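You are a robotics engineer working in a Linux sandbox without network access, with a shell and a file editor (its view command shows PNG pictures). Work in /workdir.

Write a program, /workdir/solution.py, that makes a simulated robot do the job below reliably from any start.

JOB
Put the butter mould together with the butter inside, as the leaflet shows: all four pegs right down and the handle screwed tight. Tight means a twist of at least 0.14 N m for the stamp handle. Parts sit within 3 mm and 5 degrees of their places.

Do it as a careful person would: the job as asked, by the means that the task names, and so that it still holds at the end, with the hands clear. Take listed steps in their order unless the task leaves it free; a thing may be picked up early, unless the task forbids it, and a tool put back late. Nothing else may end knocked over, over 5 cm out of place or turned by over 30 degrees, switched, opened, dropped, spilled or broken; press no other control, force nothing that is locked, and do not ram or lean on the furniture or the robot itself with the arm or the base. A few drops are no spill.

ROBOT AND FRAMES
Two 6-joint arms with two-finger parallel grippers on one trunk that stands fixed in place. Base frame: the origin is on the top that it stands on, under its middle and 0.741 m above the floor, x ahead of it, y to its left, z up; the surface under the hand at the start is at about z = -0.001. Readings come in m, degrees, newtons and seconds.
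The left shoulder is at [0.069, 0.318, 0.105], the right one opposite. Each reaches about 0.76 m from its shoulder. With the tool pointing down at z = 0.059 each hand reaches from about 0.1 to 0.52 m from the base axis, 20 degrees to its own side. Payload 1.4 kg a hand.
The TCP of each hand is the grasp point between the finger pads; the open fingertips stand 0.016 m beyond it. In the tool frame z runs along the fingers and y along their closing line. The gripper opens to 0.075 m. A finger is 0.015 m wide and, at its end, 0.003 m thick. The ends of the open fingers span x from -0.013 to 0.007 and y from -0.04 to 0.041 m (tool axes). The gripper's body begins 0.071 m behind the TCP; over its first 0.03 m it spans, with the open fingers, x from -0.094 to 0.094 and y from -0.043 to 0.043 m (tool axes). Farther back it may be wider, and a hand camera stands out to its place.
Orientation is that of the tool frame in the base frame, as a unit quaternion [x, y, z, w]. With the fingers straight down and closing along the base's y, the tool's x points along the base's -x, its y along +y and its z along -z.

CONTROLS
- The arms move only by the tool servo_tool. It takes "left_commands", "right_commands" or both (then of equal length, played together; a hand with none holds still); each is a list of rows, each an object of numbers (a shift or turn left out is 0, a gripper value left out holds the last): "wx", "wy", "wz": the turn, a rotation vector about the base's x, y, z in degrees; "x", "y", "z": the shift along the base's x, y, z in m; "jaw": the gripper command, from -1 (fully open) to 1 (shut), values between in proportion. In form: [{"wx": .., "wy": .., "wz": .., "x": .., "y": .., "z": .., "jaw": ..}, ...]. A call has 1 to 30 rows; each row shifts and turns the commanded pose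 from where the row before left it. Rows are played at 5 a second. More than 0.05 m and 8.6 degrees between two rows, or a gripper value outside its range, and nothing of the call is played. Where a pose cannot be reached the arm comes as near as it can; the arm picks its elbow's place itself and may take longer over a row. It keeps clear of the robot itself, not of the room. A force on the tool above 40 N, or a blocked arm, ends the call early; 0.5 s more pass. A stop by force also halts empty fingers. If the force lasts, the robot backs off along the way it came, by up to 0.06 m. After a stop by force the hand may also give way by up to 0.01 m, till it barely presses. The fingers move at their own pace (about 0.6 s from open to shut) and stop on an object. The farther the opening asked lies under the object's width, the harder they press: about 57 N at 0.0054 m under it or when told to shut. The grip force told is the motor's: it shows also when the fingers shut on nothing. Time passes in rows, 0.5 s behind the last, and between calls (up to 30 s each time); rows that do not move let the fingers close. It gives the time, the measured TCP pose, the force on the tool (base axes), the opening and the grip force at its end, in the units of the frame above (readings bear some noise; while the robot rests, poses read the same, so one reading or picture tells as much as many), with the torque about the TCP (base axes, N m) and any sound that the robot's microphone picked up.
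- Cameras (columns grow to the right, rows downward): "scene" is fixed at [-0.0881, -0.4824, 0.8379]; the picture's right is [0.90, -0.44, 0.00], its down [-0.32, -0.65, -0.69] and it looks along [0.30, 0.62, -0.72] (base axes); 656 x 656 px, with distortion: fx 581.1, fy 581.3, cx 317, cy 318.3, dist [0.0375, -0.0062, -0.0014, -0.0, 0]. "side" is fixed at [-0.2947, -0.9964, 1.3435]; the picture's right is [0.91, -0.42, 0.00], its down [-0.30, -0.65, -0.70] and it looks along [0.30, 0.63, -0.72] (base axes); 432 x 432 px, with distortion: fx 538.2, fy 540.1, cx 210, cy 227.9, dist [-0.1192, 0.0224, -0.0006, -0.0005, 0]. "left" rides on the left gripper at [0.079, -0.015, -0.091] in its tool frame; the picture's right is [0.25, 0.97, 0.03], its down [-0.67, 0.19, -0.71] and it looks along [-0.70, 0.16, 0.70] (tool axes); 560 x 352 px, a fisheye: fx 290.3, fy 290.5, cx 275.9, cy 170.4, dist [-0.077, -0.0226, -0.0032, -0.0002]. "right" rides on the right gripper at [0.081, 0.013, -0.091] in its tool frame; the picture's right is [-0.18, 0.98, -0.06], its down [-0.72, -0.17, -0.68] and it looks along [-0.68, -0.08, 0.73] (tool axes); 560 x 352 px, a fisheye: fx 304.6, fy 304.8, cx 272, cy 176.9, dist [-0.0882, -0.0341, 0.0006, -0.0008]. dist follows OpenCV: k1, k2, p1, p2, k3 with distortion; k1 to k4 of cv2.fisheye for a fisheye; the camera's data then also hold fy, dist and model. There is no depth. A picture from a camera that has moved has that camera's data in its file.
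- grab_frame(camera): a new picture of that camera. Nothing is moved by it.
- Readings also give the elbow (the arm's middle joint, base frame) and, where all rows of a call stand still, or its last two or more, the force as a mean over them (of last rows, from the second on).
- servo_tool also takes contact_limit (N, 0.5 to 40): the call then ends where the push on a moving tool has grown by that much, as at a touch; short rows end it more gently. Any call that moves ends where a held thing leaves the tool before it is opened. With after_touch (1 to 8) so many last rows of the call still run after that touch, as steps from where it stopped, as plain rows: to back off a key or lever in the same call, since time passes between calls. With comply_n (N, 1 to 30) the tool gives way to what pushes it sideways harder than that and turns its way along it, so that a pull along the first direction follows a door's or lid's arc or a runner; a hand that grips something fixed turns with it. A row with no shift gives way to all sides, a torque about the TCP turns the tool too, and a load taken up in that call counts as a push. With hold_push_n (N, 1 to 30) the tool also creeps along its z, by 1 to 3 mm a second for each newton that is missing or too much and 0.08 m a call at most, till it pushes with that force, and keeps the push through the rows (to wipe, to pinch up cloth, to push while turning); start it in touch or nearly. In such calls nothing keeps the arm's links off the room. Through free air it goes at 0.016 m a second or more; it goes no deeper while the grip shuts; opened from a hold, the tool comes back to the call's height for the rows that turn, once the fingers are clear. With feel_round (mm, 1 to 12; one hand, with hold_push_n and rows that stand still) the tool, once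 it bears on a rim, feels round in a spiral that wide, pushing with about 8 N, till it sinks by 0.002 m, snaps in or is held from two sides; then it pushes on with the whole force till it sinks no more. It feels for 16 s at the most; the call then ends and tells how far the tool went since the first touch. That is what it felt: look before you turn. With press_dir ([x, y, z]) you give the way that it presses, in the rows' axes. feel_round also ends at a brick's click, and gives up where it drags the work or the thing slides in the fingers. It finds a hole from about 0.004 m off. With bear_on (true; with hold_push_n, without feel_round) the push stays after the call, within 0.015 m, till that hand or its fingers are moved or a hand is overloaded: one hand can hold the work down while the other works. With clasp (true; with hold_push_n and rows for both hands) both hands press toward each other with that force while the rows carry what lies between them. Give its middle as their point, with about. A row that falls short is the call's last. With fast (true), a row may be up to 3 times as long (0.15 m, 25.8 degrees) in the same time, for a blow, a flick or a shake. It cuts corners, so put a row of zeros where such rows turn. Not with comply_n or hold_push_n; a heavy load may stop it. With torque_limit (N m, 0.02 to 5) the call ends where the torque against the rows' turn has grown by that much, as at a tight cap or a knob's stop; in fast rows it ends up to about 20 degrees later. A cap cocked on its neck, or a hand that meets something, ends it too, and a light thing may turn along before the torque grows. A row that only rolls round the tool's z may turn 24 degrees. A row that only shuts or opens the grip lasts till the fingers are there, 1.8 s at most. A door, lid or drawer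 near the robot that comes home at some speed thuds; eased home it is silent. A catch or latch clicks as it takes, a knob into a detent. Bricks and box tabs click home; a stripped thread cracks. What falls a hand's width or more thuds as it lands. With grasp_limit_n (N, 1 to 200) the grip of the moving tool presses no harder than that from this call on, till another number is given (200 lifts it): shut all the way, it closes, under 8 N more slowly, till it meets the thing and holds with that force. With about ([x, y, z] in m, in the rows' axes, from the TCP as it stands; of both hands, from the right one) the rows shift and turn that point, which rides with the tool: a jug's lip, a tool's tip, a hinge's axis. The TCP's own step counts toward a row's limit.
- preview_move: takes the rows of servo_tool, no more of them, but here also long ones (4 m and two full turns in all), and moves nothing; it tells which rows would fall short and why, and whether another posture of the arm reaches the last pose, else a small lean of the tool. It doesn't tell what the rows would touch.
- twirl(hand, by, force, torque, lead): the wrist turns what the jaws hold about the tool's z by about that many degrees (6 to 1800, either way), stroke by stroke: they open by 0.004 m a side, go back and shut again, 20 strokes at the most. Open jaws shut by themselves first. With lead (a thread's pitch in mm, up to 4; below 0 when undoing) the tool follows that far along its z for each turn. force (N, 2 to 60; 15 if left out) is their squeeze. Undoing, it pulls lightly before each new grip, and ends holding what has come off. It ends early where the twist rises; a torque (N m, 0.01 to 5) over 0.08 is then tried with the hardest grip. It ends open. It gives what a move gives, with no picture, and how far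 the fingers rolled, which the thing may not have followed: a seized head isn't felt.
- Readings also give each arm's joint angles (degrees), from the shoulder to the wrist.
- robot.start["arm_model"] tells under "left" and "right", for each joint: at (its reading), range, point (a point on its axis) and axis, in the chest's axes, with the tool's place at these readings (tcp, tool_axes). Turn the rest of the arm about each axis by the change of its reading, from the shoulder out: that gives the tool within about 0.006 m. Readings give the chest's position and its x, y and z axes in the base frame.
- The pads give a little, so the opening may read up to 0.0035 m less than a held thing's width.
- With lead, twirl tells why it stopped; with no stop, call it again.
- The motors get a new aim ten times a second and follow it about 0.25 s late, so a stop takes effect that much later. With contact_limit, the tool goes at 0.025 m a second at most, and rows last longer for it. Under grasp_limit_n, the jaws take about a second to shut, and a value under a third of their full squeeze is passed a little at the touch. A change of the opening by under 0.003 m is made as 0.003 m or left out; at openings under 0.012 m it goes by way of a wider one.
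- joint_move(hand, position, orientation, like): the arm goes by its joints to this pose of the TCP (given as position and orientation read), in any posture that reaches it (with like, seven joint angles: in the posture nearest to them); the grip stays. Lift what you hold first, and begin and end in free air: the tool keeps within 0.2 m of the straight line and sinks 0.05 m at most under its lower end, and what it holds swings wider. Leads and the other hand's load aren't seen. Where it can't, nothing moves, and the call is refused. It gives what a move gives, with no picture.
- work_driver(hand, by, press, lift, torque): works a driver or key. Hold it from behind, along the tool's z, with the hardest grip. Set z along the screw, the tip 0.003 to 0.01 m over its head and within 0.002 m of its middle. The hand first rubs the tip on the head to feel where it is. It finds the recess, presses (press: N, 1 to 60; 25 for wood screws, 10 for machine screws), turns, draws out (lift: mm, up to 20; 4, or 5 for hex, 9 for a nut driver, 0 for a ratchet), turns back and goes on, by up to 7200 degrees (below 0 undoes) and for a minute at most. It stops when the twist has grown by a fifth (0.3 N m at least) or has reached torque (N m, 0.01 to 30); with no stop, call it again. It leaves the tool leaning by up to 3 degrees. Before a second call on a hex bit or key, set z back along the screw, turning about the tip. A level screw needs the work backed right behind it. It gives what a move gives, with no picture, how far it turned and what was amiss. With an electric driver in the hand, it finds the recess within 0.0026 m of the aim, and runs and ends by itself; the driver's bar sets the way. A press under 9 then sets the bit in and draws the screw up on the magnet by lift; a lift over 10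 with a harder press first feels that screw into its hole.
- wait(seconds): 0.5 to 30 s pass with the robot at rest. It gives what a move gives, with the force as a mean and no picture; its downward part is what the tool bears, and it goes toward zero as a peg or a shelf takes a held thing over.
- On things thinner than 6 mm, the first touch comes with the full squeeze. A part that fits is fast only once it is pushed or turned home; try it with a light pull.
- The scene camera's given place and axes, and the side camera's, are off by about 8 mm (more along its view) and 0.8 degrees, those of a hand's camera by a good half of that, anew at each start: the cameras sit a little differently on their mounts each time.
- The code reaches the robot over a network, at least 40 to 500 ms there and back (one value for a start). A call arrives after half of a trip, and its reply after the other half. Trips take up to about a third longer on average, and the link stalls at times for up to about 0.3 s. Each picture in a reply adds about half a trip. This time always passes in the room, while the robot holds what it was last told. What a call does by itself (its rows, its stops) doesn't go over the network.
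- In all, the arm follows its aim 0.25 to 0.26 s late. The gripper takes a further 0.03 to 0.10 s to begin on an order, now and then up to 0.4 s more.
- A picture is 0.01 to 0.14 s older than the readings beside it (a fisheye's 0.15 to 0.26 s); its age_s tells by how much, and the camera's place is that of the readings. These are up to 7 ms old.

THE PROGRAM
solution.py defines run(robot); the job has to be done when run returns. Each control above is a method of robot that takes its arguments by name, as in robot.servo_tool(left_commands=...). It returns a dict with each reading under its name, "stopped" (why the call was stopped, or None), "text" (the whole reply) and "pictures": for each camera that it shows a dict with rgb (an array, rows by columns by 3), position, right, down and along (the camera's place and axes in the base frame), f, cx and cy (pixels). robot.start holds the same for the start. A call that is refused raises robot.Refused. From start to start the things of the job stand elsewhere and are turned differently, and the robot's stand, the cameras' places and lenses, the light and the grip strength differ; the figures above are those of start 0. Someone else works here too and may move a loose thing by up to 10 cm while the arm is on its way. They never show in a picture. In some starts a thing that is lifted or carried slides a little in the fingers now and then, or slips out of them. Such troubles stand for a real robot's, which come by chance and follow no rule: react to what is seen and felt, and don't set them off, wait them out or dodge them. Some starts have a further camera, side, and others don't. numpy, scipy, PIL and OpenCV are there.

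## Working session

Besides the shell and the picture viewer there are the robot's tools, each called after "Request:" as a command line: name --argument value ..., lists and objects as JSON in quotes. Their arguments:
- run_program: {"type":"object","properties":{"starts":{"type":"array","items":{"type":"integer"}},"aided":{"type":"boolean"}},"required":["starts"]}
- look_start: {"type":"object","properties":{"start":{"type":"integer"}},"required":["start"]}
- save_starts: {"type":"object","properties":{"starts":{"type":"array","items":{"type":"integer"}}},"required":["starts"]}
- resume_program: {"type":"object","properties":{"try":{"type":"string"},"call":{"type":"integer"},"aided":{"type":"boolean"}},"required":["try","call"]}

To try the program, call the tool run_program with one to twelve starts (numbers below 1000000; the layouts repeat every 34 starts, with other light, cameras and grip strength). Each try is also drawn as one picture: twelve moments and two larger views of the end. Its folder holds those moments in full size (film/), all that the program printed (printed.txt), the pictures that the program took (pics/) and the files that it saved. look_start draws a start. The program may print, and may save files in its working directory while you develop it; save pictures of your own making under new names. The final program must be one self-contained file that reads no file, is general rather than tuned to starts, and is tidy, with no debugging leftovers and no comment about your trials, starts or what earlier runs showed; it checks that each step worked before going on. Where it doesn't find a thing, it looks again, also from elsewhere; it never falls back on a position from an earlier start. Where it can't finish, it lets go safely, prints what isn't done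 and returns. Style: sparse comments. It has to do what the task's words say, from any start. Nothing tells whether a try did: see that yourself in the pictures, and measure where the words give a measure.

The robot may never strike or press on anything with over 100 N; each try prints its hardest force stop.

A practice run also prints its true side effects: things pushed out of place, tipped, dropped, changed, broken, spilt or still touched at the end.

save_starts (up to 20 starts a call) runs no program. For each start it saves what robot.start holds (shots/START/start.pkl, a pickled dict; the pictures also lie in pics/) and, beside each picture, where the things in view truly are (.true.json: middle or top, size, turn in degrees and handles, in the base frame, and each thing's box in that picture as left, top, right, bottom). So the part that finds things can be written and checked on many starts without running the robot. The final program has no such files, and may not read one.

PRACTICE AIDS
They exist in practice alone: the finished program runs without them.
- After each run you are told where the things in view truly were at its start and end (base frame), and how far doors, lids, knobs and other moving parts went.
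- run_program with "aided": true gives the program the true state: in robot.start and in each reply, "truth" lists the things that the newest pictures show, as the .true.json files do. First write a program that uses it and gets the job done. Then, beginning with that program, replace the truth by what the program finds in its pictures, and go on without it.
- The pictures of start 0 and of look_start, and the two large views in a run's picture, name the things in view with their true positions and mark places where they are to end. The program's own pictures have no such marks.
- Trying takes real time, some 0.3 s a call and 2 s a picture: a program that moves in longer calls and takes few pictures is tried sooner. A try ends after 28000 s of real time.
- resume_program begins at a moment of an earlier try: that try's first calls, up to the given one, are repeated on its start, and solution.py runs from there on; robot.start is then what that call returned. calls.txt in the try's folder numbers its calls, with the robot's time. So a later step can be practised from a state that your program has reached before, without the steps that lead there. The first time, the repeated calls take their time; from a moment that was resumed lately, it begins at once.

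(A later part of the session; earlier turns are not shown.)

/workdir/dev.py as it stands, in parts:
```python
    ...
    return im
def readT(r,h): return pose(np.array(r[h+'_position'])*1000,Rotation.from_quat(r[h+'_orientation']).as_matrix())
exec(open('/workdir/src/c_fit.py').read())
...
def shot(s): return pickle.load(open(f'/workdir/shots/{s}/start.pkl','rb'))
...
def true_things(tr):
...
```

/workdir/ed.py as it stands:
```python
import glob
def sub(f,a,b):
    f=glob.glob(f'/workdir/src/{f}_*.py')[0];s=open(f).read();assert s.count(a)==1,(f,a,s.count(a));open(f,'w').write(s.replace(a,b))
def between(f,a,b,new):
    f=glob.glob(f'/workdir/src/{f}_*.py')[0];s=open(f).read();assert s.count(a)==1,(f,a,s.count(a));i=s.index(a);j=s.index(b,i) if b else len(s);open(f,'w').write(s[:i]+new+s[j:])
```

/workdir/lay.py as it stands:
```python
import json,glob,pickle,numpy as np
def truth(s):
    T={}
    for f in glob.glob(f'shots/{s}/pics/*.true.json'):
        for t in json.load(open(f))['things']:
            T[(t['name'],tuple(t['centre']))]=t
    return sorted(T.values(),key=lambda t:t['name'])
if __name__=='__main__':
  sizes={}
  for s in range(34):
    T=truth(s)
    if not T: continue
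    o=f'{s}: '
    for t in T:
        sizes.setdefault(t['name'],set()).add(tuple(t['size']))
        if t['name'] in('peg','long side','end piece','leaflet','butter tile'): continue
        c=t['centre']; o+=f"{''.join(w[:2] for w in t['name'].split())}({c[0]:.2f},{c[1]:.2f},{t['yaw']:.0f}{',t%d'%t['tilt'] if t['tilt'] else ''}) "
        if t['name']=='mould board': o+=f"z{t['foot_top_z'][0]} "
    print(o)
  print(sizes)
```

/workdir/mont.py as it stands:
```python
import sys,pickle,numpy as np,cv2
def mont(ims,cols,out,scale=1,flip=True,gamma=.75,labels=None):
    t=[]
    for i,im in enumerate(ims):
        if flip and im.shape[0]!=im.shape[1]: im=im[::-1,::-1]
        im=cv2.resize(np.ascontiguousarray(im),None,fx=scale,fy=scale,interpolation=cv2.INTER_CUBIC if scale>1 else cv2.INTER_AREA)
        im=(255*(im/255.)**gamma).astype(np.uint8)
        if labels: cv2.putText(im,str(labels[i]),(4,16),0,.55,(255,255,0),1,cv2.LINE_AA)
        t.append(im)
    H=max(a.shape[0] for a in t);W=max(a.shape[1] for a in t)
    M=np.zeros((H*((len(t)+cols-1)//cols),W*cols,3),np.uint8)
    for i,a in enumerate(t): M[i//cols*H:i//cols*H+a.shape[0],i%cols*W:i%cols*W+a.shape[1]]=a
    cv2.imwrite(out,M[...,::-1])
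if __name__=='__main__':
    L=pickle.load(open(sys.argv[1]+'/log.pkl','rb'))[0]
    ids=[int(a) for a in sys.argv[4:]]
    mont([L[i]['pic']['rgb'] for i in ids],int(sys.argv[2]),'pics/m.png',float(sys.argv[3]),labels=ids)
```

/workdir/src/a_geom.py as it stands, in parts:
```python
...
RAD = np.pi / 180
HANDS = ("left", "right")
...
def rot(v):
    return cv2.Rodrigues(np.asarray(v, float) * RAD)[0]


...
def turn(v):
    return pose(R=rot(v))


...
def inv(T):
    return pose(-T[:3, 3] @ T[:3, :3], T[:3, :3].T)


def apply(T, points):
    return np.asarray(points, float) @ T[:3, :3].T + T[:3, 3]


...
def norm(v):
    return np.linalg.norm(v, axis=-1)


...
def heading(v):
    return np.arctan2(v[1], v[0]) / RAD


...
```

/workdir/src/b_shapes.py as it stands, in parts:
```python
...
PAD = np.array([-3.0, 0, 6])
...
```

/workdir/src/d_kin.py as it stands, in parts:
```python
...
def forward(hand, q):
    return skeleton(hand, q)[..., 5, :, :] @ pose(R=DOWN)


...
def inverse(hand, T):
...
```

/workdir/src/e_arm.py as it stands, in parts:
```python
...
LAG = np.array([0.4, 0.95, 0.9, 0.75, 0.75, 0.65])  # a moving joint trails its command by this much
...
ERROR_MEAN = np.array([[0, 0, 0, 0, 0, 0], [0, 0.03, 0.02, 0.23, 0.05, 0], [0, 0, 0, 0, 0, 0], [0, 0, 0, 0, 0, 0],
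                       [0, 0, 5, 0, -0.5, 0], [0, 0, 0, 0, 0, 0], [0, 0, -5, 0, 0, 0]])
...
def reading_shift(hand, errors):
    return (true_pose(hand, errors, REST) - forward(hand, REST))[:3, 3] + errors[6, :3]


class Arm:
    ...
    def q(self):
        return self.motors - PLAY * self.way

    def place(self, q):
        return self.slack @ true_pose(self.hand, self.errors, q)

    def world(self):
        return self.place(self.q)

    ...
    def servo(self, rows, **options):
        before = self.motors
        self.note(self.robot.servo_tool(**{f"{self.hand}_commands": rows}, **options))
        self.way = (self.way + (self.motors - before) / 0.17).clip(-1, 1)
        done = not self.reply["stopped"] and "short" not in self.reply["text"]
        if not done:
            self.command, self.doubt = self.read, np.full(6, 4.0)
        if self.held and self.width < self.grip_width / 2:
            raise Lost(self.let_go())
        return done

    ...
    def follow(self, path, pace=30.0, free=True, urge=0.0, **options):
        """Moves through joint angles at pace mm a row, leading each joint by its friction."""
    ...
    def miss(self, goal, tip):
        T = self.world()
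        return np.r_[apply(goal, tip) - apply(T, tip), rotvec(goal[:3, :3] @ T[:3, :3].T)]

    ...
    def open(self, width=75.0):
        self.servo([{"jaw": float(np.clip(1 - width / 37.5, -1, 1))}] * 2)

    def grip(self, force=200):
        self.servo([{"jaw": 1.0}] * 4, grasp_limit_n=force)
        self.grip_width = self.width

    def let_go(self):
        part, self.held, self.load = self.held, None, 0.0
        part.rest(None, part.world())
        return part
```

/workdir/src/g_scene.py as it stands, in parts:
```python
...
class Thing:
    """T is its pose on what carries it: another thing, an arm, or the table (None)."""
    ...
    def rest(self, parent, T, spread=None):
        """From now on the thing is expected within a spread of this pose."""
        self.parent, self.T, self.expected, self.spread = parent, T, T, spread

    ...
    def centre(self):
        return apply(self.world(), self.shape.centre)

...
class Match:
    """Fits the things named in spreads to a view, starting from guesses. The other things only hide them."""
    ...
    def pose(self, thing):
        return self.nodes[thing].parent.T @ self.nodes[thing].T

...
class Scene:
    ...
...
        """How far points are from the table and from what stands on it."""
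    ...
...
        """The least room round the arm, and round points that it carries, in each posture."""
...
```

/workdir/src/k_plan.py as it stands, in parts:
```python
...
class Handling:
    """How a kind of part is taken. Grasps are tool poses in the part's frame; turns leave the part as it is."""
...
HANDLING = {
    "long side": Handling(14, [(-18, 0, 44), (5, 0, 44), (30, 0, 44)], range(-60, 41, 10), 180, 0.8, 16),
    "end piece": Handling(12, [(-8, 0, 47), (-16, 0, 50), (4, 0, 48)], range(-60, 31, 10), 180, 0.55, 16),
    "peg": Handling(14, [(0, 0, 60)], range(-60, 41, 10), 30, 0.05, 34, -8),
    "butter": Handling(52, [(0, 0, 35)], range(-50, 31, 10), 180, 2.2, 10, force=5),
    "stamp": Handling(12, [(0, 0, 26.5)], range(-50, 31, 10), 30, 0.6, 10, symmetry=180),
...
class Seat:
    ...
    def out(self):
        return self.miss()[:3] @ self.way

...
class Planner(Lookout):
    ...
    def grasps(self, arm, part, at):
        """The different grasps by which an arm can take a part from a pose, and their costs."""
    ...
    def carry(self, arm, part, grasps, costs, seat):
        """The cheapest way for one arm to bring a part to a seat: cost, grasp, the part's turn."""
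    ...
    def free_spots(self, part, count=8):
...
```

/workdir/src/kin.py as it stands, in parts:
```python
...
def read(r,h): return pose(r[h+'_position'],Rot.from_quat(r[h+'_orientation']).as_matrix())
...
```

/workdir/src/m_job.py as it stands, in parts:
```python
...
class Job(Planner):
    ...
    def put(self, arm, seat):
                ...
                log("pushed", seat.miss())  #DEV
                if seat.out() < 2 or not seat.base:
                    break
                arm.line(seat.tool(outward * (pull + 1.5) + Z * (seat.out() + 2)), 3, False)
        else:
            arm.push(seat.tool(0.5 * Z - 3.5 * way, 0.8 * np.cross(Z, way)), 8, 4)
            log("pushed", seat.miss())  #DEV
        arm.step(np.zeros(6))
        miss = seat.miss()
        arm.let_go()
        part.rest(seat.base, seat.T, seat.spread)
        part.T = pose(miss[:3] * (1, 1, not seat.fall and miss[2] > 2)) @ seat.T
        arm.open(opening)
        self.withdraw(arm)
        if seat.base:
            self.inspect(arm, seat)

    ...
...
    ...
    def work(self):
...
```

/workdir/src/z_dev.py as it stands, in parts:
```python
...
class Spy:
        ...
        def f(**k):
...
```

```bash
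        self.travel(arm, arm.reach(pose(Z * 45) @ arc(arm, angles)[middle]))
        self.look(arm, board, True)
        arm.open(48)
        arm.line(arc(arm, angles)[middle])
        arm.follow(arm.reach(arc(arm, angles[middle::-1])), 35)
        for _ in range(4000 // (6 * len(angles))):
            take(angles[0], 18)
            turning = arm.follow(arm.reach(arc(arm, angles, PITCH)), 35, False, torque_limit=0.15)
            turning = turning and torque() < np.median(running) + 0.12
            running += [torque()] * int(turning)
            log("stroke", turning, torque(), handle.T[2, 3].round(1), stamp.T[:3, 3], error(handle))  #DEV
            arm.open(48)
            end = abs(arm.solve(arc(arm, angles))[:, 5] - arm.q[5]).argmin()
            arm.follow(arm.reach(arc(arm, angles[end::-1])), 35)
            if turning:
                continue
            take(angles[0], 40)
            for T in arc(arm, angles[0] - np.arange(1, 16)):
                arm.line(T, 6, False)
                log("tighten", torque())  #DEV
                if torque() > np.median(running) + TIGHT:
                    self.straighten(arm, stamp)
                    return
            arm.open(48)
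        raise Trouble("the handle does not get tight")

    def straighten(self, arm, stamp):
        """Holding the tight handle, brings the stamp to the middle of the mould and lets go."""
        arm.line(pose(Z * 1.5) @ arm.world() @ turn(-2 * Z), 6, False)
        for _ in range(4):
            self.look(arm, self.board)
            off = flat(*stamp.T[:2, 3], 0, heading(stamp.T[:, 0]))
            log("straighten", offset(pose(), off))  #DEV
            if abs(offset(pose(), off)).max() < 1:
                break
            arm.settle(self.board.T @ inv(self.board.T @ off) @ arm.world(), (0.6, 0.6, 1.5, 1, 1, 0.7), 50 * Z, tries=4)
        arm.step(np.zeros(6))
        arm.open(48)
        self.withdraw(arm)

    def seats(self):
        """Where the parts belong, in the leaflet's order."""
        board = self.board
        sides = [Seat("long side", board, pose((0, s * 36.7, 20))) for s in SIGNS]
        yield from sides
        for s in SIGNS:
            end = Seat("end piece", board, flat(s * 61, 0, 20, 90), s * X)
            end.rim += max(s * side.part.T[0, 3] for side in sides)
            yield end
        yield from (Seat("peg", side.part, pose((s * 75.6, 0, 14))) for s in SIGNS for side in sides)
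        yield Seat("butter", board, pose(Z * 30))
        stamp = Seat("stamp", board, pose(Z * 74))
        yield stamp
        yield Seat("handle", stamp.part, pose(Z * 26.5))

    def work(self):
        self.survey()
        for seat in self.seats():
            if resumed(self, seat):  #DEV
                continue  #DEV
            self.fill(seat)
        checkpoint(self, "screw")  #DEV
        self.screw(seat.part)
        for arm in self.arms:
            self.park(arm)


def run(robot):
    Job(robot).work()
E
cat > edit2.py <<'E'
from ed import *
sub('k','        self.root = base and base.root()\n','        self.root, self.filled = base and base.root(), False\n')
between('g','    def distance(self, points, ignore','        standing =','''    def distance(self, points, ignore=(), table=True):
        """How far points are from the table and from what stands on it."""
        result = np.minimum(points[..., 2] + 130 * (not table), 130)
''')
between('g','    def clearance(','        hand = slice','''    def clearance(self, arm, q, width, ignore=(), load=None, alone=False):
        """The least room round the arm, and round points that it carries, in each posture."""
        centres, radii = arm.balls(q, width)
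        room = (self.distance(centres[:, :-2], ignore) - radii[:-2]).min(1)
        if not alone:
            other = self.arms[arm is self.arms[0]]
            far, far_radii = other.balls(other.q[None], other.width)
            room = np.minimum(room, (norm(centres[:, :, None] - far) - radii[:, None] - far_radii).min((1, 2)))
''')
sub('g','''        return [t for t in self.things if t.root() is root]''','''        return sorted((t for t in self.things if t.root() is root), key=lambda t: t is not root)''')
sub('z','reaches, guesses=None):','reaches, guesses=()):')
sub('z','"load", "mount", "command")','"load", "mount", "command", "grip_width")')
sub('z','''_run = run
''','''def resumed(job, seat):
    if not RESUME:
        return False
    for t in job.things:
        if t.kind == seat.kind and t.parent is seat.base and np.allclose(t.expected, seat.T):
            seat.part, seat.filled = t, True
            return True
    seat.part = next((a.held for a in job.arms if a.held), None)


NAMES = {'board': 'mould board', 'rack': 'slotted holder', 'butter': 'butter block', 'stamp': 'butter stamp', 'handle': 'stamp handle', 'tile': 'butter tile', 'jar': 'stoneware jar'}


def error(thing, seat=None):
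    """truth minus estimate; with a seat, in the board's frame"""
    def near(t):
        c = [(np.array(u["centre"]) * 1000, u) for u in D.truth or [] if u["name"] == NAMES.get(t.kind, t.kind)]
        return min(c, key=lambda p: norm(p[0] - t.centre())) if c else (None, None)
    D.z = next((u["foot_top_z"][0] * 1000 for u in D.truth or [] if u["name"] == "mould board"), getattr(D, "z", 0))
    p, u = near(thing)
    if p is None:
        return ""
    if seat and seat.base and near(seat.root)[0] is not None:
        b, v = near(seat.root)
        yaw = v["yaw"] + 180 * round((heading(seat.root.T[:, 0]) - v["yaw"]) / 180)
        p = apply(inv(flat(*b[:2], D.z, yaw)), p)
        return "true %s t%d err %s" % (p, u["tilt"], p - apply(inv(seat.root.T), thing.centre()))
    return "err %s" % (p - Z * D.z - thing.centre())


def verdict(robot):
    T = robot.grab_frame(camera="scene").get("truth")
    if not T:
        return
    b = next(u for u in T if u["name"] == "mould board")
    B = flat(b["centre"][0] * 1000, b["centre"][1] * 1000, b["foot_top_z"][0] * 1000, b["yaw"])
    goal = {"long side": (0, 36.7, 52, 0), "end piece": (61, 0, 52, 90), "peg": (75.6, 36.7, 68, None), "butter block": (0, 0, 52, 0), "butter stamp": (0, 0, 90, 0), "stamp handle": (0, 0, 116, None)}
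    out = []
    for u in T:
        if u["name"] in goal:
            g = goal[u["name"]]
            out.append("%s %.1f/%d" % (u["name"].split()[-1], norm(abs(apply(inv(B), np.array(u["centre"]) * 1000)) - g[:3]), max(u["tilt"], 0 if g[3] is None else abs((u["yaw"] - b["yaw"] - g[3] + 90) % 180 - 90))))
    log("VERDICT", ", ".join(out))


_run = run
''')
sub('z','''        (experiment or _run)(robot)
''','''        (experiment or _run)(robot)
        verdict(robot)
''')
E
python3 edit2.py; sed -i 's/^def log(\*a): pass/def log(*a): pass\ndef error(*a): return ""/' dev.py; python3 build.py; python3 -m pyflakes solution.py 2>&1 | head; cat t19.py
```

```text
1788 lines
python3.13: No module named pyflakes
from dev import *
import time
def log(*a): pass
for f in ('i_survey','k_plan'): exec(open(f'/workdir/src/{f}.py').read())
STEPS=[('long side',pose((0,s*37,18)),15*Z) for s in SIGNS]+[('end piece',flat(s*61,0,18,90),s*40*X) for s in SIGNS]+[('peg',pose((a*75.6,b*37,32)),33*Z) for a in SIGNS for b in SIGNS]+[('butter',pose(Z*58),28*Z),('stamp',pose(Z*72),14*Z),('handle',pose(Z*100),8*Z)]
for s in map(int,sys.argv[1:]):
    sc=Planner(Fake(shot(s)));sc.things=[Thing(n,pose(-Z*[T for n,T,_ in true_things(truth(s)) if n=='board'][0][2,3])@T@(turn(Z*90) if n=='handle' else pose())) for n,T,_ in true_things(truth(s))]
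    if not sc.things: continue
    for a in sc.arms: a.motors=np.array([65.*a.outward,-25,0,-6,0,0])
    B=[t for t in sc.things if t.kind=='board'][0];o=f'{s}: ';t0=time.time()
    for kind,G,e in STEPS:
        P=[t for t in sc.things if t.kind==kind and not t.parent]
        if not P: continue
        R=[(*sc.carry(a,p,sc.pick_costs(a,p,p.T),B.T@G@HANDLING[kind].turns,[0*Z,B.T[:3,:3]@e]),a,p) for a in sc.arms for p in P[:1]]
        c,g,k,a,p=min(R,key=lambda r:r[0]);p.T=G;p.parent=B
        o+=f"{kind[0]}:{a.hand[0].upper()}{np.arcsin(g[2,0])/RAD:.0f}({c:.1f}) " if c<1e9 else kind[0]+':NONE '
    pc=np.where(HANDLING['handle'].costs<3,HANDLING['handle'].costs*4,np.inf)
    c,g,k=min([sc.carry(a,p,pc,B.T@G@HANDLING[kind].turns,[0*Z]) for a in sc.arms],key=lambda r:r[0])
    print(o,'screw %.0f(%.1f)'%(np.arcsin(g[2,0])/RAD,c),'%.1fs'%(time.time()-t0))
```

```bash
cd /workdir && cat > dry.py <<'E'
"""dry.py starts: runs the job's logic with a kinematic stand-in robot and no vision"""
from dev import *
import time,traceback
V='-v' in sys.argv;LOG=[]
def log(*a):
    if V and a[0] not in('look',): print(*a)
    if a[0]=='PLAN': LOG.append('%s:%s%s(%s)%s'%(a[1][0],a[2][0].upper(),a[3].split()[1],a[3].split()[3],'' if isinstance(a[4],str) else '>T'))
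    if a[0] in('LOST','NUDGE'): LOG.append(a[0])
def checkpoint(*a): pass
def resumed(*a): return False
def fit(*a,**k): pass
Match.support=lambda s,*t:.9
Match.colour=lambda s,*t:.9
class Bot:
    Refused=ValueError
    def __init__(s,start):
        s.start=start;s.r={k:v for k,v in start.items()};s.r.update(stopped=None,text='');s.n=s.p=s.strokes=0
        s.c={h:readT(start,h) for h in HANDS};s.sh={h:reading_shift(h,ERROR_MEAN) for h in HANDS};s.q={h:inverse(h,pose(-s.sh[h])@s.c[h]) for h in HANDS}
    def grab_frame(s,camera): s.p+=1;return s.start
    def servo_tool(s,**k):
        s.n+=1;s.r=dict(s.r,stopped=None)
        for h in HANDS:
            for r in k.get(h+'_commands',[]):
                d=np.array([r.get(a,0) for a in('x','y','z','wx','wy','wz')]);assert norm(d[:3])<.05 and norm(d[3:])<8.6
                s.c[h]=pose(s.c[h][:3,3]+d[:3]*1000,rot(d[3:])@s.c[h][:3,:3]);c=inverse(h,pose(-s.sh[h])@s.c[h])
                s.q[h]=np.clip(s.q[h],c-LAG,c+LAG);T=pose(s.sh[h])@forward(h,s.q[h])
                s.r[h+'_position']=T[:3,3]/1000;s.r[h+'_orientation']=Rotation.from_matrix(T[:3,:3]).as_quat()
                if 'jaw' in r:
                    w=37.5*(1-r['jaw']);s.r[h+'_torque']=[0,0,.5 if k.get('grasp_limit_n')==40 else .05]
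                    if w==0:
                        a=s.job.arms[HANDS.index(h)];P=apply(a.world(),PAD+np.arange(-38,38,.5)[:,None]*Y+3*Z)
                        w=max((t.shape.distance(apply(inv(t.world()),P))<.3).sum()*.5 for t in s.job.things)
                        s.strokes+=k.get('grasp_limit_n')==18
                    s.r[h+'_width']=w/1000
        if 'torque_limit' in k and s.strokes>2: s.r['stopped']='torque'
        return s.r
def setup(job,s):
    tt=true_things(truth(s));z=[T for n,T,_ in tt if n=='board'][0][2,3]
    job.things=[Thing(n,pose(-Z*z)@T@(turn(Z*90) if n=='handle' else pose())) for n,T,_ in tt]
    job.board=next(t for t in job.things if t.kind=='board');job.tuned=job.arms
    for a in job.arms: a.follow([[a.q[0], -25, 0, -6, 0, a.q[5]]])
if __name__=='__main__':
  for s in [int(a) for a in sys.argv[1:] if a[0]!='-']:
    if not truth(s): continue
    bot=Bot(shot(s));job=bot.job=Job(bot);Job.survey=lambda j:setup(j,s);t0=time.time();LOG.clear()
    try: job.work()
    except Trouble as e: LOG.append('TROUBLE '+str(e)+str([f.name+':'+str(f.lineno) for f in traceback.extract_tb(e.__traceback__)][-3:]))
    print(s,*LOG,'calls',bot.n,'pics',bot.p,'%.0fs'%(time.time()-t0),flush=True)
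E
python3 dry.py 23 0 2>&1 | tail -20
```

```text
Traceback (most recent call last):
  File "/workdir/dry.py", line 46, in <module>
    try: job.work()
         ~~~~~~~~^^
  File "<string>", line 274, in work
NameError: name 'resumed' is not defined
```

```bash
cd /workdir && sed -i 's/^from dev import \*/exec(open("\/workdir\/dev.py").read())/' dry.py && export OPENBLAS_NUM_THREADS=1 && (python3 dry.py $(seq 0 2 33) > d0.txt 2>&1 & python3 dry.py $(seq 1 2 33) > d1.txt 2>&1; wait); sort -n d0.txt d1.txt | cut -c1-330
```

```text
0 l:L-0(0.6) l:L-0(0.9) e:L-0(0.7) e:L-0(0.7) e:L-0(0.7) e:L-0(0.7) e:L-0(0.7) e:L-0(0.7) e:L-0(0.7) e:L-0(0.7) TROUBLE the end piece does not go into its place['<module>:46', 'work:276', 'fill:181'] calls 141 pics 74 3s
1 l:L50(8.8) l:L50(9.1) e:L40(6.6) e:L-0(1.3) e:L-0(1.3) e:L-0(1.3) e:L-0(1.3) e:L-0(1.3) e:L-0(1.3) e:L-0(1.3) TROUBLE the end piece does not go into its place['<module>:46', 'work:276', 'fill:181'] calls 143 pics 74 3s
2 l:L-0(0.8) l:L-0(0.9) e:L-0(1.0) e:L-0(1.0) e:L-0(1.0) e:L-0(1.0) e:L-0(1.0) e:L-0(1.0) e:L-0(1.0) e:L-0(1.0) TROUBLE the end piece does not go into its place['<module>:46', 'work:276', 'fill:181'] calls 137 pics 74 3s
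3 l:L-0(0.9) l:L-0(0.7) e:L-0(0.7) e:L-0(0.7) e:L-0(0.7) e:L-0(0.7) e:L-0(0.7) e:L-0(0.7) e:L-0(0.7) e:L-0(0.7) TROUBLE the end piece does not go into its place['<module>:46', 'work:276', 'fill:181'] calls 138 pics 74 4s
4 l:L-0(0.8) l:L-0(1.0) e:L-0(0.9) e:L-0(0.9) e:L-0(0.9) e:L-0(0.9) e:L-0(0.9) e:L-0(0.9) e:L-0(0.9) e:L-0(0.9) TROUBLE the end piece does not go into its place['<module>:46', 'work:276', 'fill:181'] calls 137 pics 74 3s
5 l:R20(2.7) l:R10(2.7) e:R-0(2.9) e:R-10(2.3) e:R-10(2.8) e:R-10(3.1) e:R-10(3.0) e:R-10(3.0) e:R-10(3.0) e:R-10(3.0) TROUBLE the end piece does not go into its place['<module>:46', 'work:276', 'fill:181'] calls 168 pics 74 6s
7 l:L-0(0.9) l:L-0(0.6) e:L-0(0.8) e:L-0(0.7) e:L-0(0.7) e:L-0(0.7) e:L-0(0.7) e:L-0(0.7) e:L-0(0.7) e:L-0(0.7) TROUBLE the end piece does not go into its place['<module>:46', 'work:276', 'fill:181'] calls 140 pics 74 4s
8 l:L-0(0.8) l:L-0(1.1) e:L-0(0.8) e:L-0(0.8) e:L-0(0.8) e:L-0(0.8) e:L-0(0.8) e:L-0(0.8) e:L-0(0.8) e:L-0(0.8) TROUBLE the end piece does not go into its place['<module>:46', 'work:276', 'fill:181'] calls 139 pics 74 4s
9 l:L-0(1.2) l:L-0(1.1) e:L-0(1.2) e:R-0(1.1) e:R-0(1.1) e:R-0(1.1) e:R-0(1.1) e:R-0(1.1) e:R-0(1.1) e:R-0(1.1) TROUBLE the end piece does not go into its place['<module>:46', 'work:276', 'fill:181'] calls 150 pics 74 4s
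10 l:L10(1.8) l:L-0(1.5) e:R-0(0.9) e:R-0(0.9) e:R-0(0.9) e:R-0(0.9) e:R-0(0.9) e:R-0(0.9) e:R-0(0.9) e:R-0(0.9) TROUBLE the end piece does not go into its place['<module>:46', 'work:276', 'fill:181'] calls 151 pics 74 4s
11 l:L-0(1.1) l:L-0(1.2) e:L-0(1.2) e:L-0(1.2) e:L-0(1.2) e:L-0(1.2) e:L-0(1.2) e:L-0(1.2) e:L-0(1.2) e:L-0(1.2) TROUBLE the end piece does not go into its place['<module>:46', 'work:276', 'fill:181'] calls 139 pics 74 3s
12 l:L10(1.1) l:L20(2.2) e:L-0(1.0) e:L-0(0.8) e:L-0(0.8) e:L-0(0.8) e:L-0(0.8) e:L-0(0.8) e:L-0(0.8) e:L-0(0.8) TROUBLE the end piece does not go into its place['<module>:46', 'work:276', 'fill:181'] calls 138 pics 74 3s
13 l:L20(2.1) l:L20(1.9) e:L30(3.6) e:L-0(0.9) e:L-0(0.9) e:L-0(0.9) e:L-0(0.9) e:L-0(0.9) e:L-0(0.9) e:L-0(0.9) TROUBLE the end piece does not go into its place['<module>:46', 'work:276', 'fill:181'] calls 137 pics 74 3s
14 l:R-0(0.9) l:R10(1.4) e:R-0(1.0) e:R-0(1.0) e:R-0(1.0) e:R-0(1.0) e:R-0(1.0) e:R-0(1.0) e:R-0(1.0) e:R-0(1.0) TROUBLE the end piece does not go into its place['<module>:46', 'work:276', 'fill:181'] calls 141 pics 74 3s
15 l:L30(3.8) l:L30(4.0) e:L30(3.5) e:L-0(1.1) e:L-0(1.1) e:L-0(1.1) e:L-0(1.1) e:L-0(1.1) e:L-0(1.1) e:L-0(1.1) TROUBLE the end piece does not go into its place['<module>:46', 'work:276', 'fill:181'] calls 146 pics 74 3s
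16 l:L-0(0.8) l:L-0(1.0) e:L-0(0.8) e:L-0(0.8) e:L-0(0.8) e:L-0(0.8) e:L-0(0.8) e:L-0(0.8) e:L-0(0.8) e:L-0(0.8) TROUBLE the end piece does not go into its place['<module>:46', 'work:276', 'fill:181'] calls 139 pics 74 3s
17 l:L40(5.5) l:L50(8.7) e:L30(3.9) e:L-0(1.1) e:L-0(1.1) e:L-0(1.1) e:L-0(1.1) e:L-0(1.1) e:L-0(1.1) e:L-0(1.1) TROUBLE the end piece does not go into its place['<module>:46', 'work:276', 'fill:181'] calls 143 pics 74 3s
18 l:L-0(0.7) l:L-0(0.9) e:L-0(0.7) e:L-0(0.7) e:L-0(0.7) e:L-0(0.7) e:L-0(0.7) e:L-0(0.7) e:L-0(0.7) e:L-0(0.7) TROUBLE the end piece does not go into its place['<module>:46', 'work:276', 'fill:181'] calls 149 pics 74 3s
19 l:L-0(0.9) l:L-0(0.6) e:L-0(0.8) e:L-0(0.8) e:L-0(0.8) e:L-0(0.8) e:L-0(0.8) e:L-0(0.8) e:L-0(0.8) e:L-0(0.8) TROUBLE the end piece does not go into its place['<module>:46', 'work:276', 'fill:181'] calls 146 pics 74 3s
20 l:L-0(0.5) l:L-0(0.8) e:L-0(0.7) e:L-0(0.7) e:L-0(0.7) e:L-0(0.7) e:L-0(0.7) e:L-0(0.7) e:L-0(0.7) e:L-0(0.7) TROUBLE the end piece does not go into its place['<module>:46', 'work:276', 'fill:181'] calls 165 pics 74 6s
21 l:L-0(0.9) l:L-0(1.1) e:L-0(0.9) e:L-0(0.9) e:L-0(0.9) e:L-0(0.9) e:L-0(0.9) e:L-0(0.9) e:L-0(0.9) e:L-0(0.9) TROUBLE the end piece does not go into its place['<module>:46', 'work:276', 'fill:181'] calls 138 pics 74 3s
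22 l:L-0(0.9) l:L-0(0.8) e:L-0(1.0) e:L-0(1.0) e:L-0(1.0) e:L-0(1.0) e:L-0(1.0) e:L-0(1.0) e:L-0(1.0) e:L-0(1.0) TROUBLE the end piece does not go into its place['<module>:46', 'work:276', 'fill:181'] calls 139 pics 74 4s
23 l:L-0(0.8) l:L-0(1.0) e:L-0(0.8) e:L-0(0.8) e:L-0(0.8) e:L-0(0.8) e:L-0(0.8) e:L-0(0.8) e:L-0(0.8) e:L-0(0.8) TROUBLE the end piece does not go into its place['<module>:46', 'work:276', 'fill:181'] calls 147 pics 74 3s
24 l:L-0(1.0) l:L-0(0.9) e:L-0(0.7) e:L-0(0.7) e:L-0(0.7) e:L-0(0.7) e:L-0(0.7) e:L-0(0.7) e:L-0(0.7) e:L-0(0.7) TROUBLE the end piece does not go into its place['<module>:46', 'work:276', 'fill:181'] calls 137 pics 74 3s
25 l:L10(1.3) l:L20(2.4) e:L10(1.5) e:L-0(1.2) e:L-0(1.2) e:L-0(1.2) e:L-0(1.2) e:L-0(1.2) e:L-0(1.2) e:L-0(1.2) TROUBLE the end piece does not go into its place['<module>:46', 'work:276', 'fill:181'] calls 140 pics 74 3s
26 l:L-0(1.1) l:L-0(1.0) e:L-0(1.3) e:R-0(1.2) e:R-0(1.2) e:R-0(1.2) e:R-0(1.2) e:R-0(1.2) e:R-0(1.2) e:R-0(1.2) TROUBLE the end piece does not go into its place['<module>:46', 'work:276', 'fill:181'] calls 149 pics 74 4s
27 l:L-0(1.4) l:L20(3.0) e:L-0(1.6) e:R-0(1.2) e:R-0(1.2) e:R-0(1.2) e:R-0(1.2) e:R-0(1.2) e:R-0(1.2) e:R-0(1.2) TROUBLE the end piece does not go into its place['<module>:46', 'work:276', 'fill:181'] calls 144 pics 74 4s
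28 l:L-0(0.7) l:L-0(0.9) e:L-0(0.8) e:L-0(0.8) e:L-0(0.8) e:L-0(0.8) e:L-0(0.8) e:L-0(0.8) e:L-0(0.8) e:L-0(0.8) TROUBLE the end piece does not go into its place['<module>:46', 'work:276', 'fill:181'] calls 143 pics 74 4s
29 l:L30(4.0) l:L50(10.0) e:L10(1.2) e:L-0(0.8) e:L-0(0.8) e:L-0(0.8) e:L-0(0.8) e:L-0(0.8) e:L-0(0.8) e:L-0(0.8) TROUBLE the end piece does not go into its place['<module>:46', 'work:276', 'fill:181'] calls 139 pics 74 3s
30 l:R-0(0.9) l:R-0(1.2) e:R-0(1.0) e:R-0(1.0) e:R-0(1.0) e:R-0(1.0) e:R-0(1.0) e:R-0(1.0) e:R-0(1.0) e:R-0(1.0) TROUBLE the end piece does not go into its place['<module>:46', 'work:276', 'fill:181'] calls 139 pics 74 3s
31 l:L10(2.2) l:L10(2.0) e:R10(1.1) e:R-0(0.8) e:R-0(0.8) e:R-0(0.8) e:R-0(0.8) e:R-0(0.8) e:R-0(0.8) e:R-0(0.8) TROUBLE the end piece does not go into its place['<module>:46', 'work:276', 'fill:181'] calls 141 pics 74 3s
32 l:L-0(0.5) l:L-0(0.8) e:L-0(0.6) e:L-0(0.6) e:L-0(0.6) e:L-0(0.6) e:L-0(0.6) e:L-0(0.6) e:L-0(0.6) e:L-0(0.6) TROUBLE the end piece does not go into its place['<module>:46', 'work:276', 'fill:181'] calls 150 pics 74 4s
33 l:L60(12.3) l:L60(12.7) e:L50(10.2) e:L-0(1.3) e:L-0(1.2) e:L-0(1.2) e:L-0(1.2) e:L-0(1.2) e:L-0(1.2) e:L-0(1.2) TROUBLE the end piece does not go into its place['<module>:46', 'work:276', 'fill:181'] calls 153 pics 70 6s
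```

```bash
cd /workdir && python3 - <<'E'
from ed import *
sub('m','''        miss = seat.miss()
        arm.let_go()''','''        out = seat.out()
        shift = (seat.miss()[:3] - way * out) * (1, 1, 0) + way * out * (out > 1.5 and not seat.fall)
        arm.let_go()''')
sub('m','part.T = pose(miss[:3] * (1, 1, not seat.fall and miss[2] > 2)) @ seat.T','part.T = pose(shift) @ seat.T')
s=open('dry.py').read().replace("if a[0]=='PLAN':","if a[0]=='PLAN' and (float(a[3].split()[3])>5 or not isinstance(a[4],str)):");open('dry.py','w').write(s)
E
cat > dryall.sh <<'E'
export OPENBLAS_NUM_THREADS=1; (python3 dry.py $(seq 0 2 33) > d0.txt 2>&1 & python3 dry.py $(seq 1 2 33) > d1.txt 2>&1; wait); sort -n d0.txt d1.txt | sed "s/'<module>:[0-9]*', //; s/calls//; s/pics [0-9]*//" | cut -c1-200
E
python3 dry.py 0 1 5 | cut -c1-300
```

```text
0 TROUBLE no free way for the arm['fetch:69', 'pick:28', 'travel:189'] calls 152 pics 56 3s
1 l:L50(8.8) l:L50(9.1) e:L40(6.6) e:L40(6.3) TROUBLE no hand can take the handle['work:277', 'fill:168', 'fetch:67'] calls 241 pics 78 4s
5 h:R-40(6.5) calls 252 pics 81 4s
```

```bash
cd /workdir && cat > t24.py <<'E'
__name__='x';exec(open('dry.py').read())
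for s in (0,1):
    bot=Bot(shot(s));job=bot.job=Job(bot);Job.survey=lambda j:setup(j,s)
    try: job.work()
    except Trouble as e:
        tb=e.__traceback__
        while tb.tb_next: tb=tb.tb_next
        L=tb.tb_frame.f_locals
        if 'goal' in L:
            a=L['arm'];print(a.hand,a.q,L['goal'],job.clearance(a,np.array([a.q,L['goal']]),a.width),a.place(L['goal'])[:3,3])
        else:
            print(L['part'].world(),{a.hand:h[1] for a,h in L['holds'].items()},list(job.free_spots(L['part'])),[(t.kind,t.centre().round()) for t in job.things if t.parent is None])
E
python3 t24.py
```

```text
left [-34.04   7.5    3.59 -10.15   9.65  95.19] [-98.25  35.09 -23.45 -12.09  -0.49 -60.75] [ 38.84 -12.25] [  38.8  -104.92   92.  ]
[[  0.06   0.67  -0.74 579.88]
 [ -0.06   0.74   0.67 115.  ]
 [  1.     0.     0.09  13.78]
 [  0.     0.     0.     1.  ]] {'left': array([], dtype=float64), 'right': array([], dtype=float64)} [array([440., -30.,   0.]), array([ 350., -150.,    0.]), array([140.,  30.,   0.]), array([ 230., -180.,    0.]), array([ 320., -240.,    0.]), array([140., -90.,   0.]), array([ 410., -270.,    0.]), array([230.,  90.,   0.])] [('tile', array([277., -17.,   4.])), ('leaflet', array([655., -75., 137.])), ('board', array([430., 249.,  18.])), ('peg holder', array([ 99., 135.,  18.])), ('rack', array([689., 352.,  11.])), ('handle', array([561., 132.,  16.]))]
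```

```bash
cd /workdir && cat > t25.py <<'E'
__name__='x';exec(open('dry.py').read())
HANDLING['handle']=how=Handling(34, [(0, 0, 36)], range(-140, 141, 10), 30, 0.2, 10)
for s in range(34):
    if not truth(s): continue
    bot=Bot(shot(s));job=bot.job=Job(bot);setup(job,s)
    for seat in job.seats():
        if seat.kind=='handle': break
        P=[t for t in job.things if t.kind==seat.kind and not t.parent] or [Thing(seat.kind,pose())]
        seat.part=P[0];P[0].rest(seat.base,seat.T)
    part=[t for t in job.things if t.kind=='handle']
    if not part: continue
    part=part[0];o='%d %s h%.0f '%(s,part.centre()[:2].round(),heading(part.T[:,2]))
    for a in job.arms:
        G,c=job.grasps(a,part,part.T);t=[round(np.arctan2(g[2,0],-g[2,2])/RAD) for g in G]
        ok=[np.isfinite(job.carry(a,part,g[None],np.zeros(1),seat)[0]) for g in G]
        if t: o+=a.hand[0].upper()+' '+' '.join(f"{k//10}{'*'*int(b)}" for k,b in zip(t,ok))+' '
    print(o)
E
python3 t25.py
```

```text
0 [417. 309.] h158 L 4* 5* 6* 7 8 9 10 
1 [561. 132.] h138 
2 [420. 389.] h61 L -12 -11 -10 -9 -8* -7* 
3 [431. 199.] h-176 L 8* 9 10 
4 [559. 189.] h167 L 4* 5* 6* 7 
5 [ 468. -154.] h130 L 4 5 R -10 -9 -8 -7* -6* -5* 4* 5* 6 7 8 9 10 
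7 [453. 347.] h-168 L 6* 7 8 9 
8 [507. 326.] h-34 L -13 -12 -11 -10 -9* 
9 [499. 190.] h168 L 4* 5* 6* 7* 8 
10 [405. 105.] h-112 L -11 -10 -9 -8* -7* -6* -5* 5* 6* 7* 8* 9 10 R 4* 5* 6* 7 
11 [356. 319.] h-3 L -13 -12 -11 -10 -9 -8* -7* 
12 [563. 283.] h140 L 4* 5* 6* 7* 
13 [487. 199.] h175 L 5* 6* 7 8 9 
14 [404.  38.] h115 L 4 5 6 7 8* 9 R -13 -12 -11 -10 -9 8 9 10 11 12 
15 [516. 103.] h53 L -13 -12 -11 -10 -9* 8 9 10 11 12 R -13 -12 
16 [466. 185.] h-159 L 7 8 9 
17 [483.  77.] h-54 L -9* 
18 [444. 375.] h-70 L -13 -12 -11 -10 -9 -8* -7* -6* -5* 5* 6* 7 8 9 10 11 12 
19 [541. 292.] h-151 L 4* 5* 6* 7 8 
20 [397. 149.] h54 L -13 -12 -11 -10 -9 -8 -7* -6* -5* 6* 7 8 9 10 11 12 R -13 -12 -11 
21 [506. 346.] h-119 L 4* 5* 6* 7 8 9 
22 [446. 225.] h129 L 5* 6* 7 8 9 10 
23 [533. 214.] h-135 L -6* -5* 4* 5* 6* 7 8 
24 [476. 173.] h-105 L -12 -11 -10 -9 -8* -7* -6* -5* 4* 5* 6* 7* 8 9 10 11 R 4* 
25 [468.  56.] h156 L 5* 6* 7 8 R -7* -6* 
26 [432. 137.] h179 L 9 
27 [484. -42.] h-92 L -13 -12 R -7* -6* -5* 4* 5* 6* 7* 8 
28 [427. 393.] h-110 L -7* 4* 5* 6* 7 8 9 10 11 
29 [475. 177.] h-113 L -13 -12 -11 -10 -9* -8* -7* -6* -5* 4* 5* 6* 7 8 9 10 11 12 R 4 
30 [476.  -4.] h-7 L -13 -12 -11 -10 R -13 -12 -11 -10 
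31 [455. -98.] h-38 L -13 -12 -11 R -13 -12 -11 -10 -9 -8* 8 9 10 11 12 
32 [419. 246.] h71 L -13 -12 -11 -10 -9 -8* -7* -6* -5* 6* 7 8 9 10 11 12 
33 [609.  40.] h-71 L -13 
```

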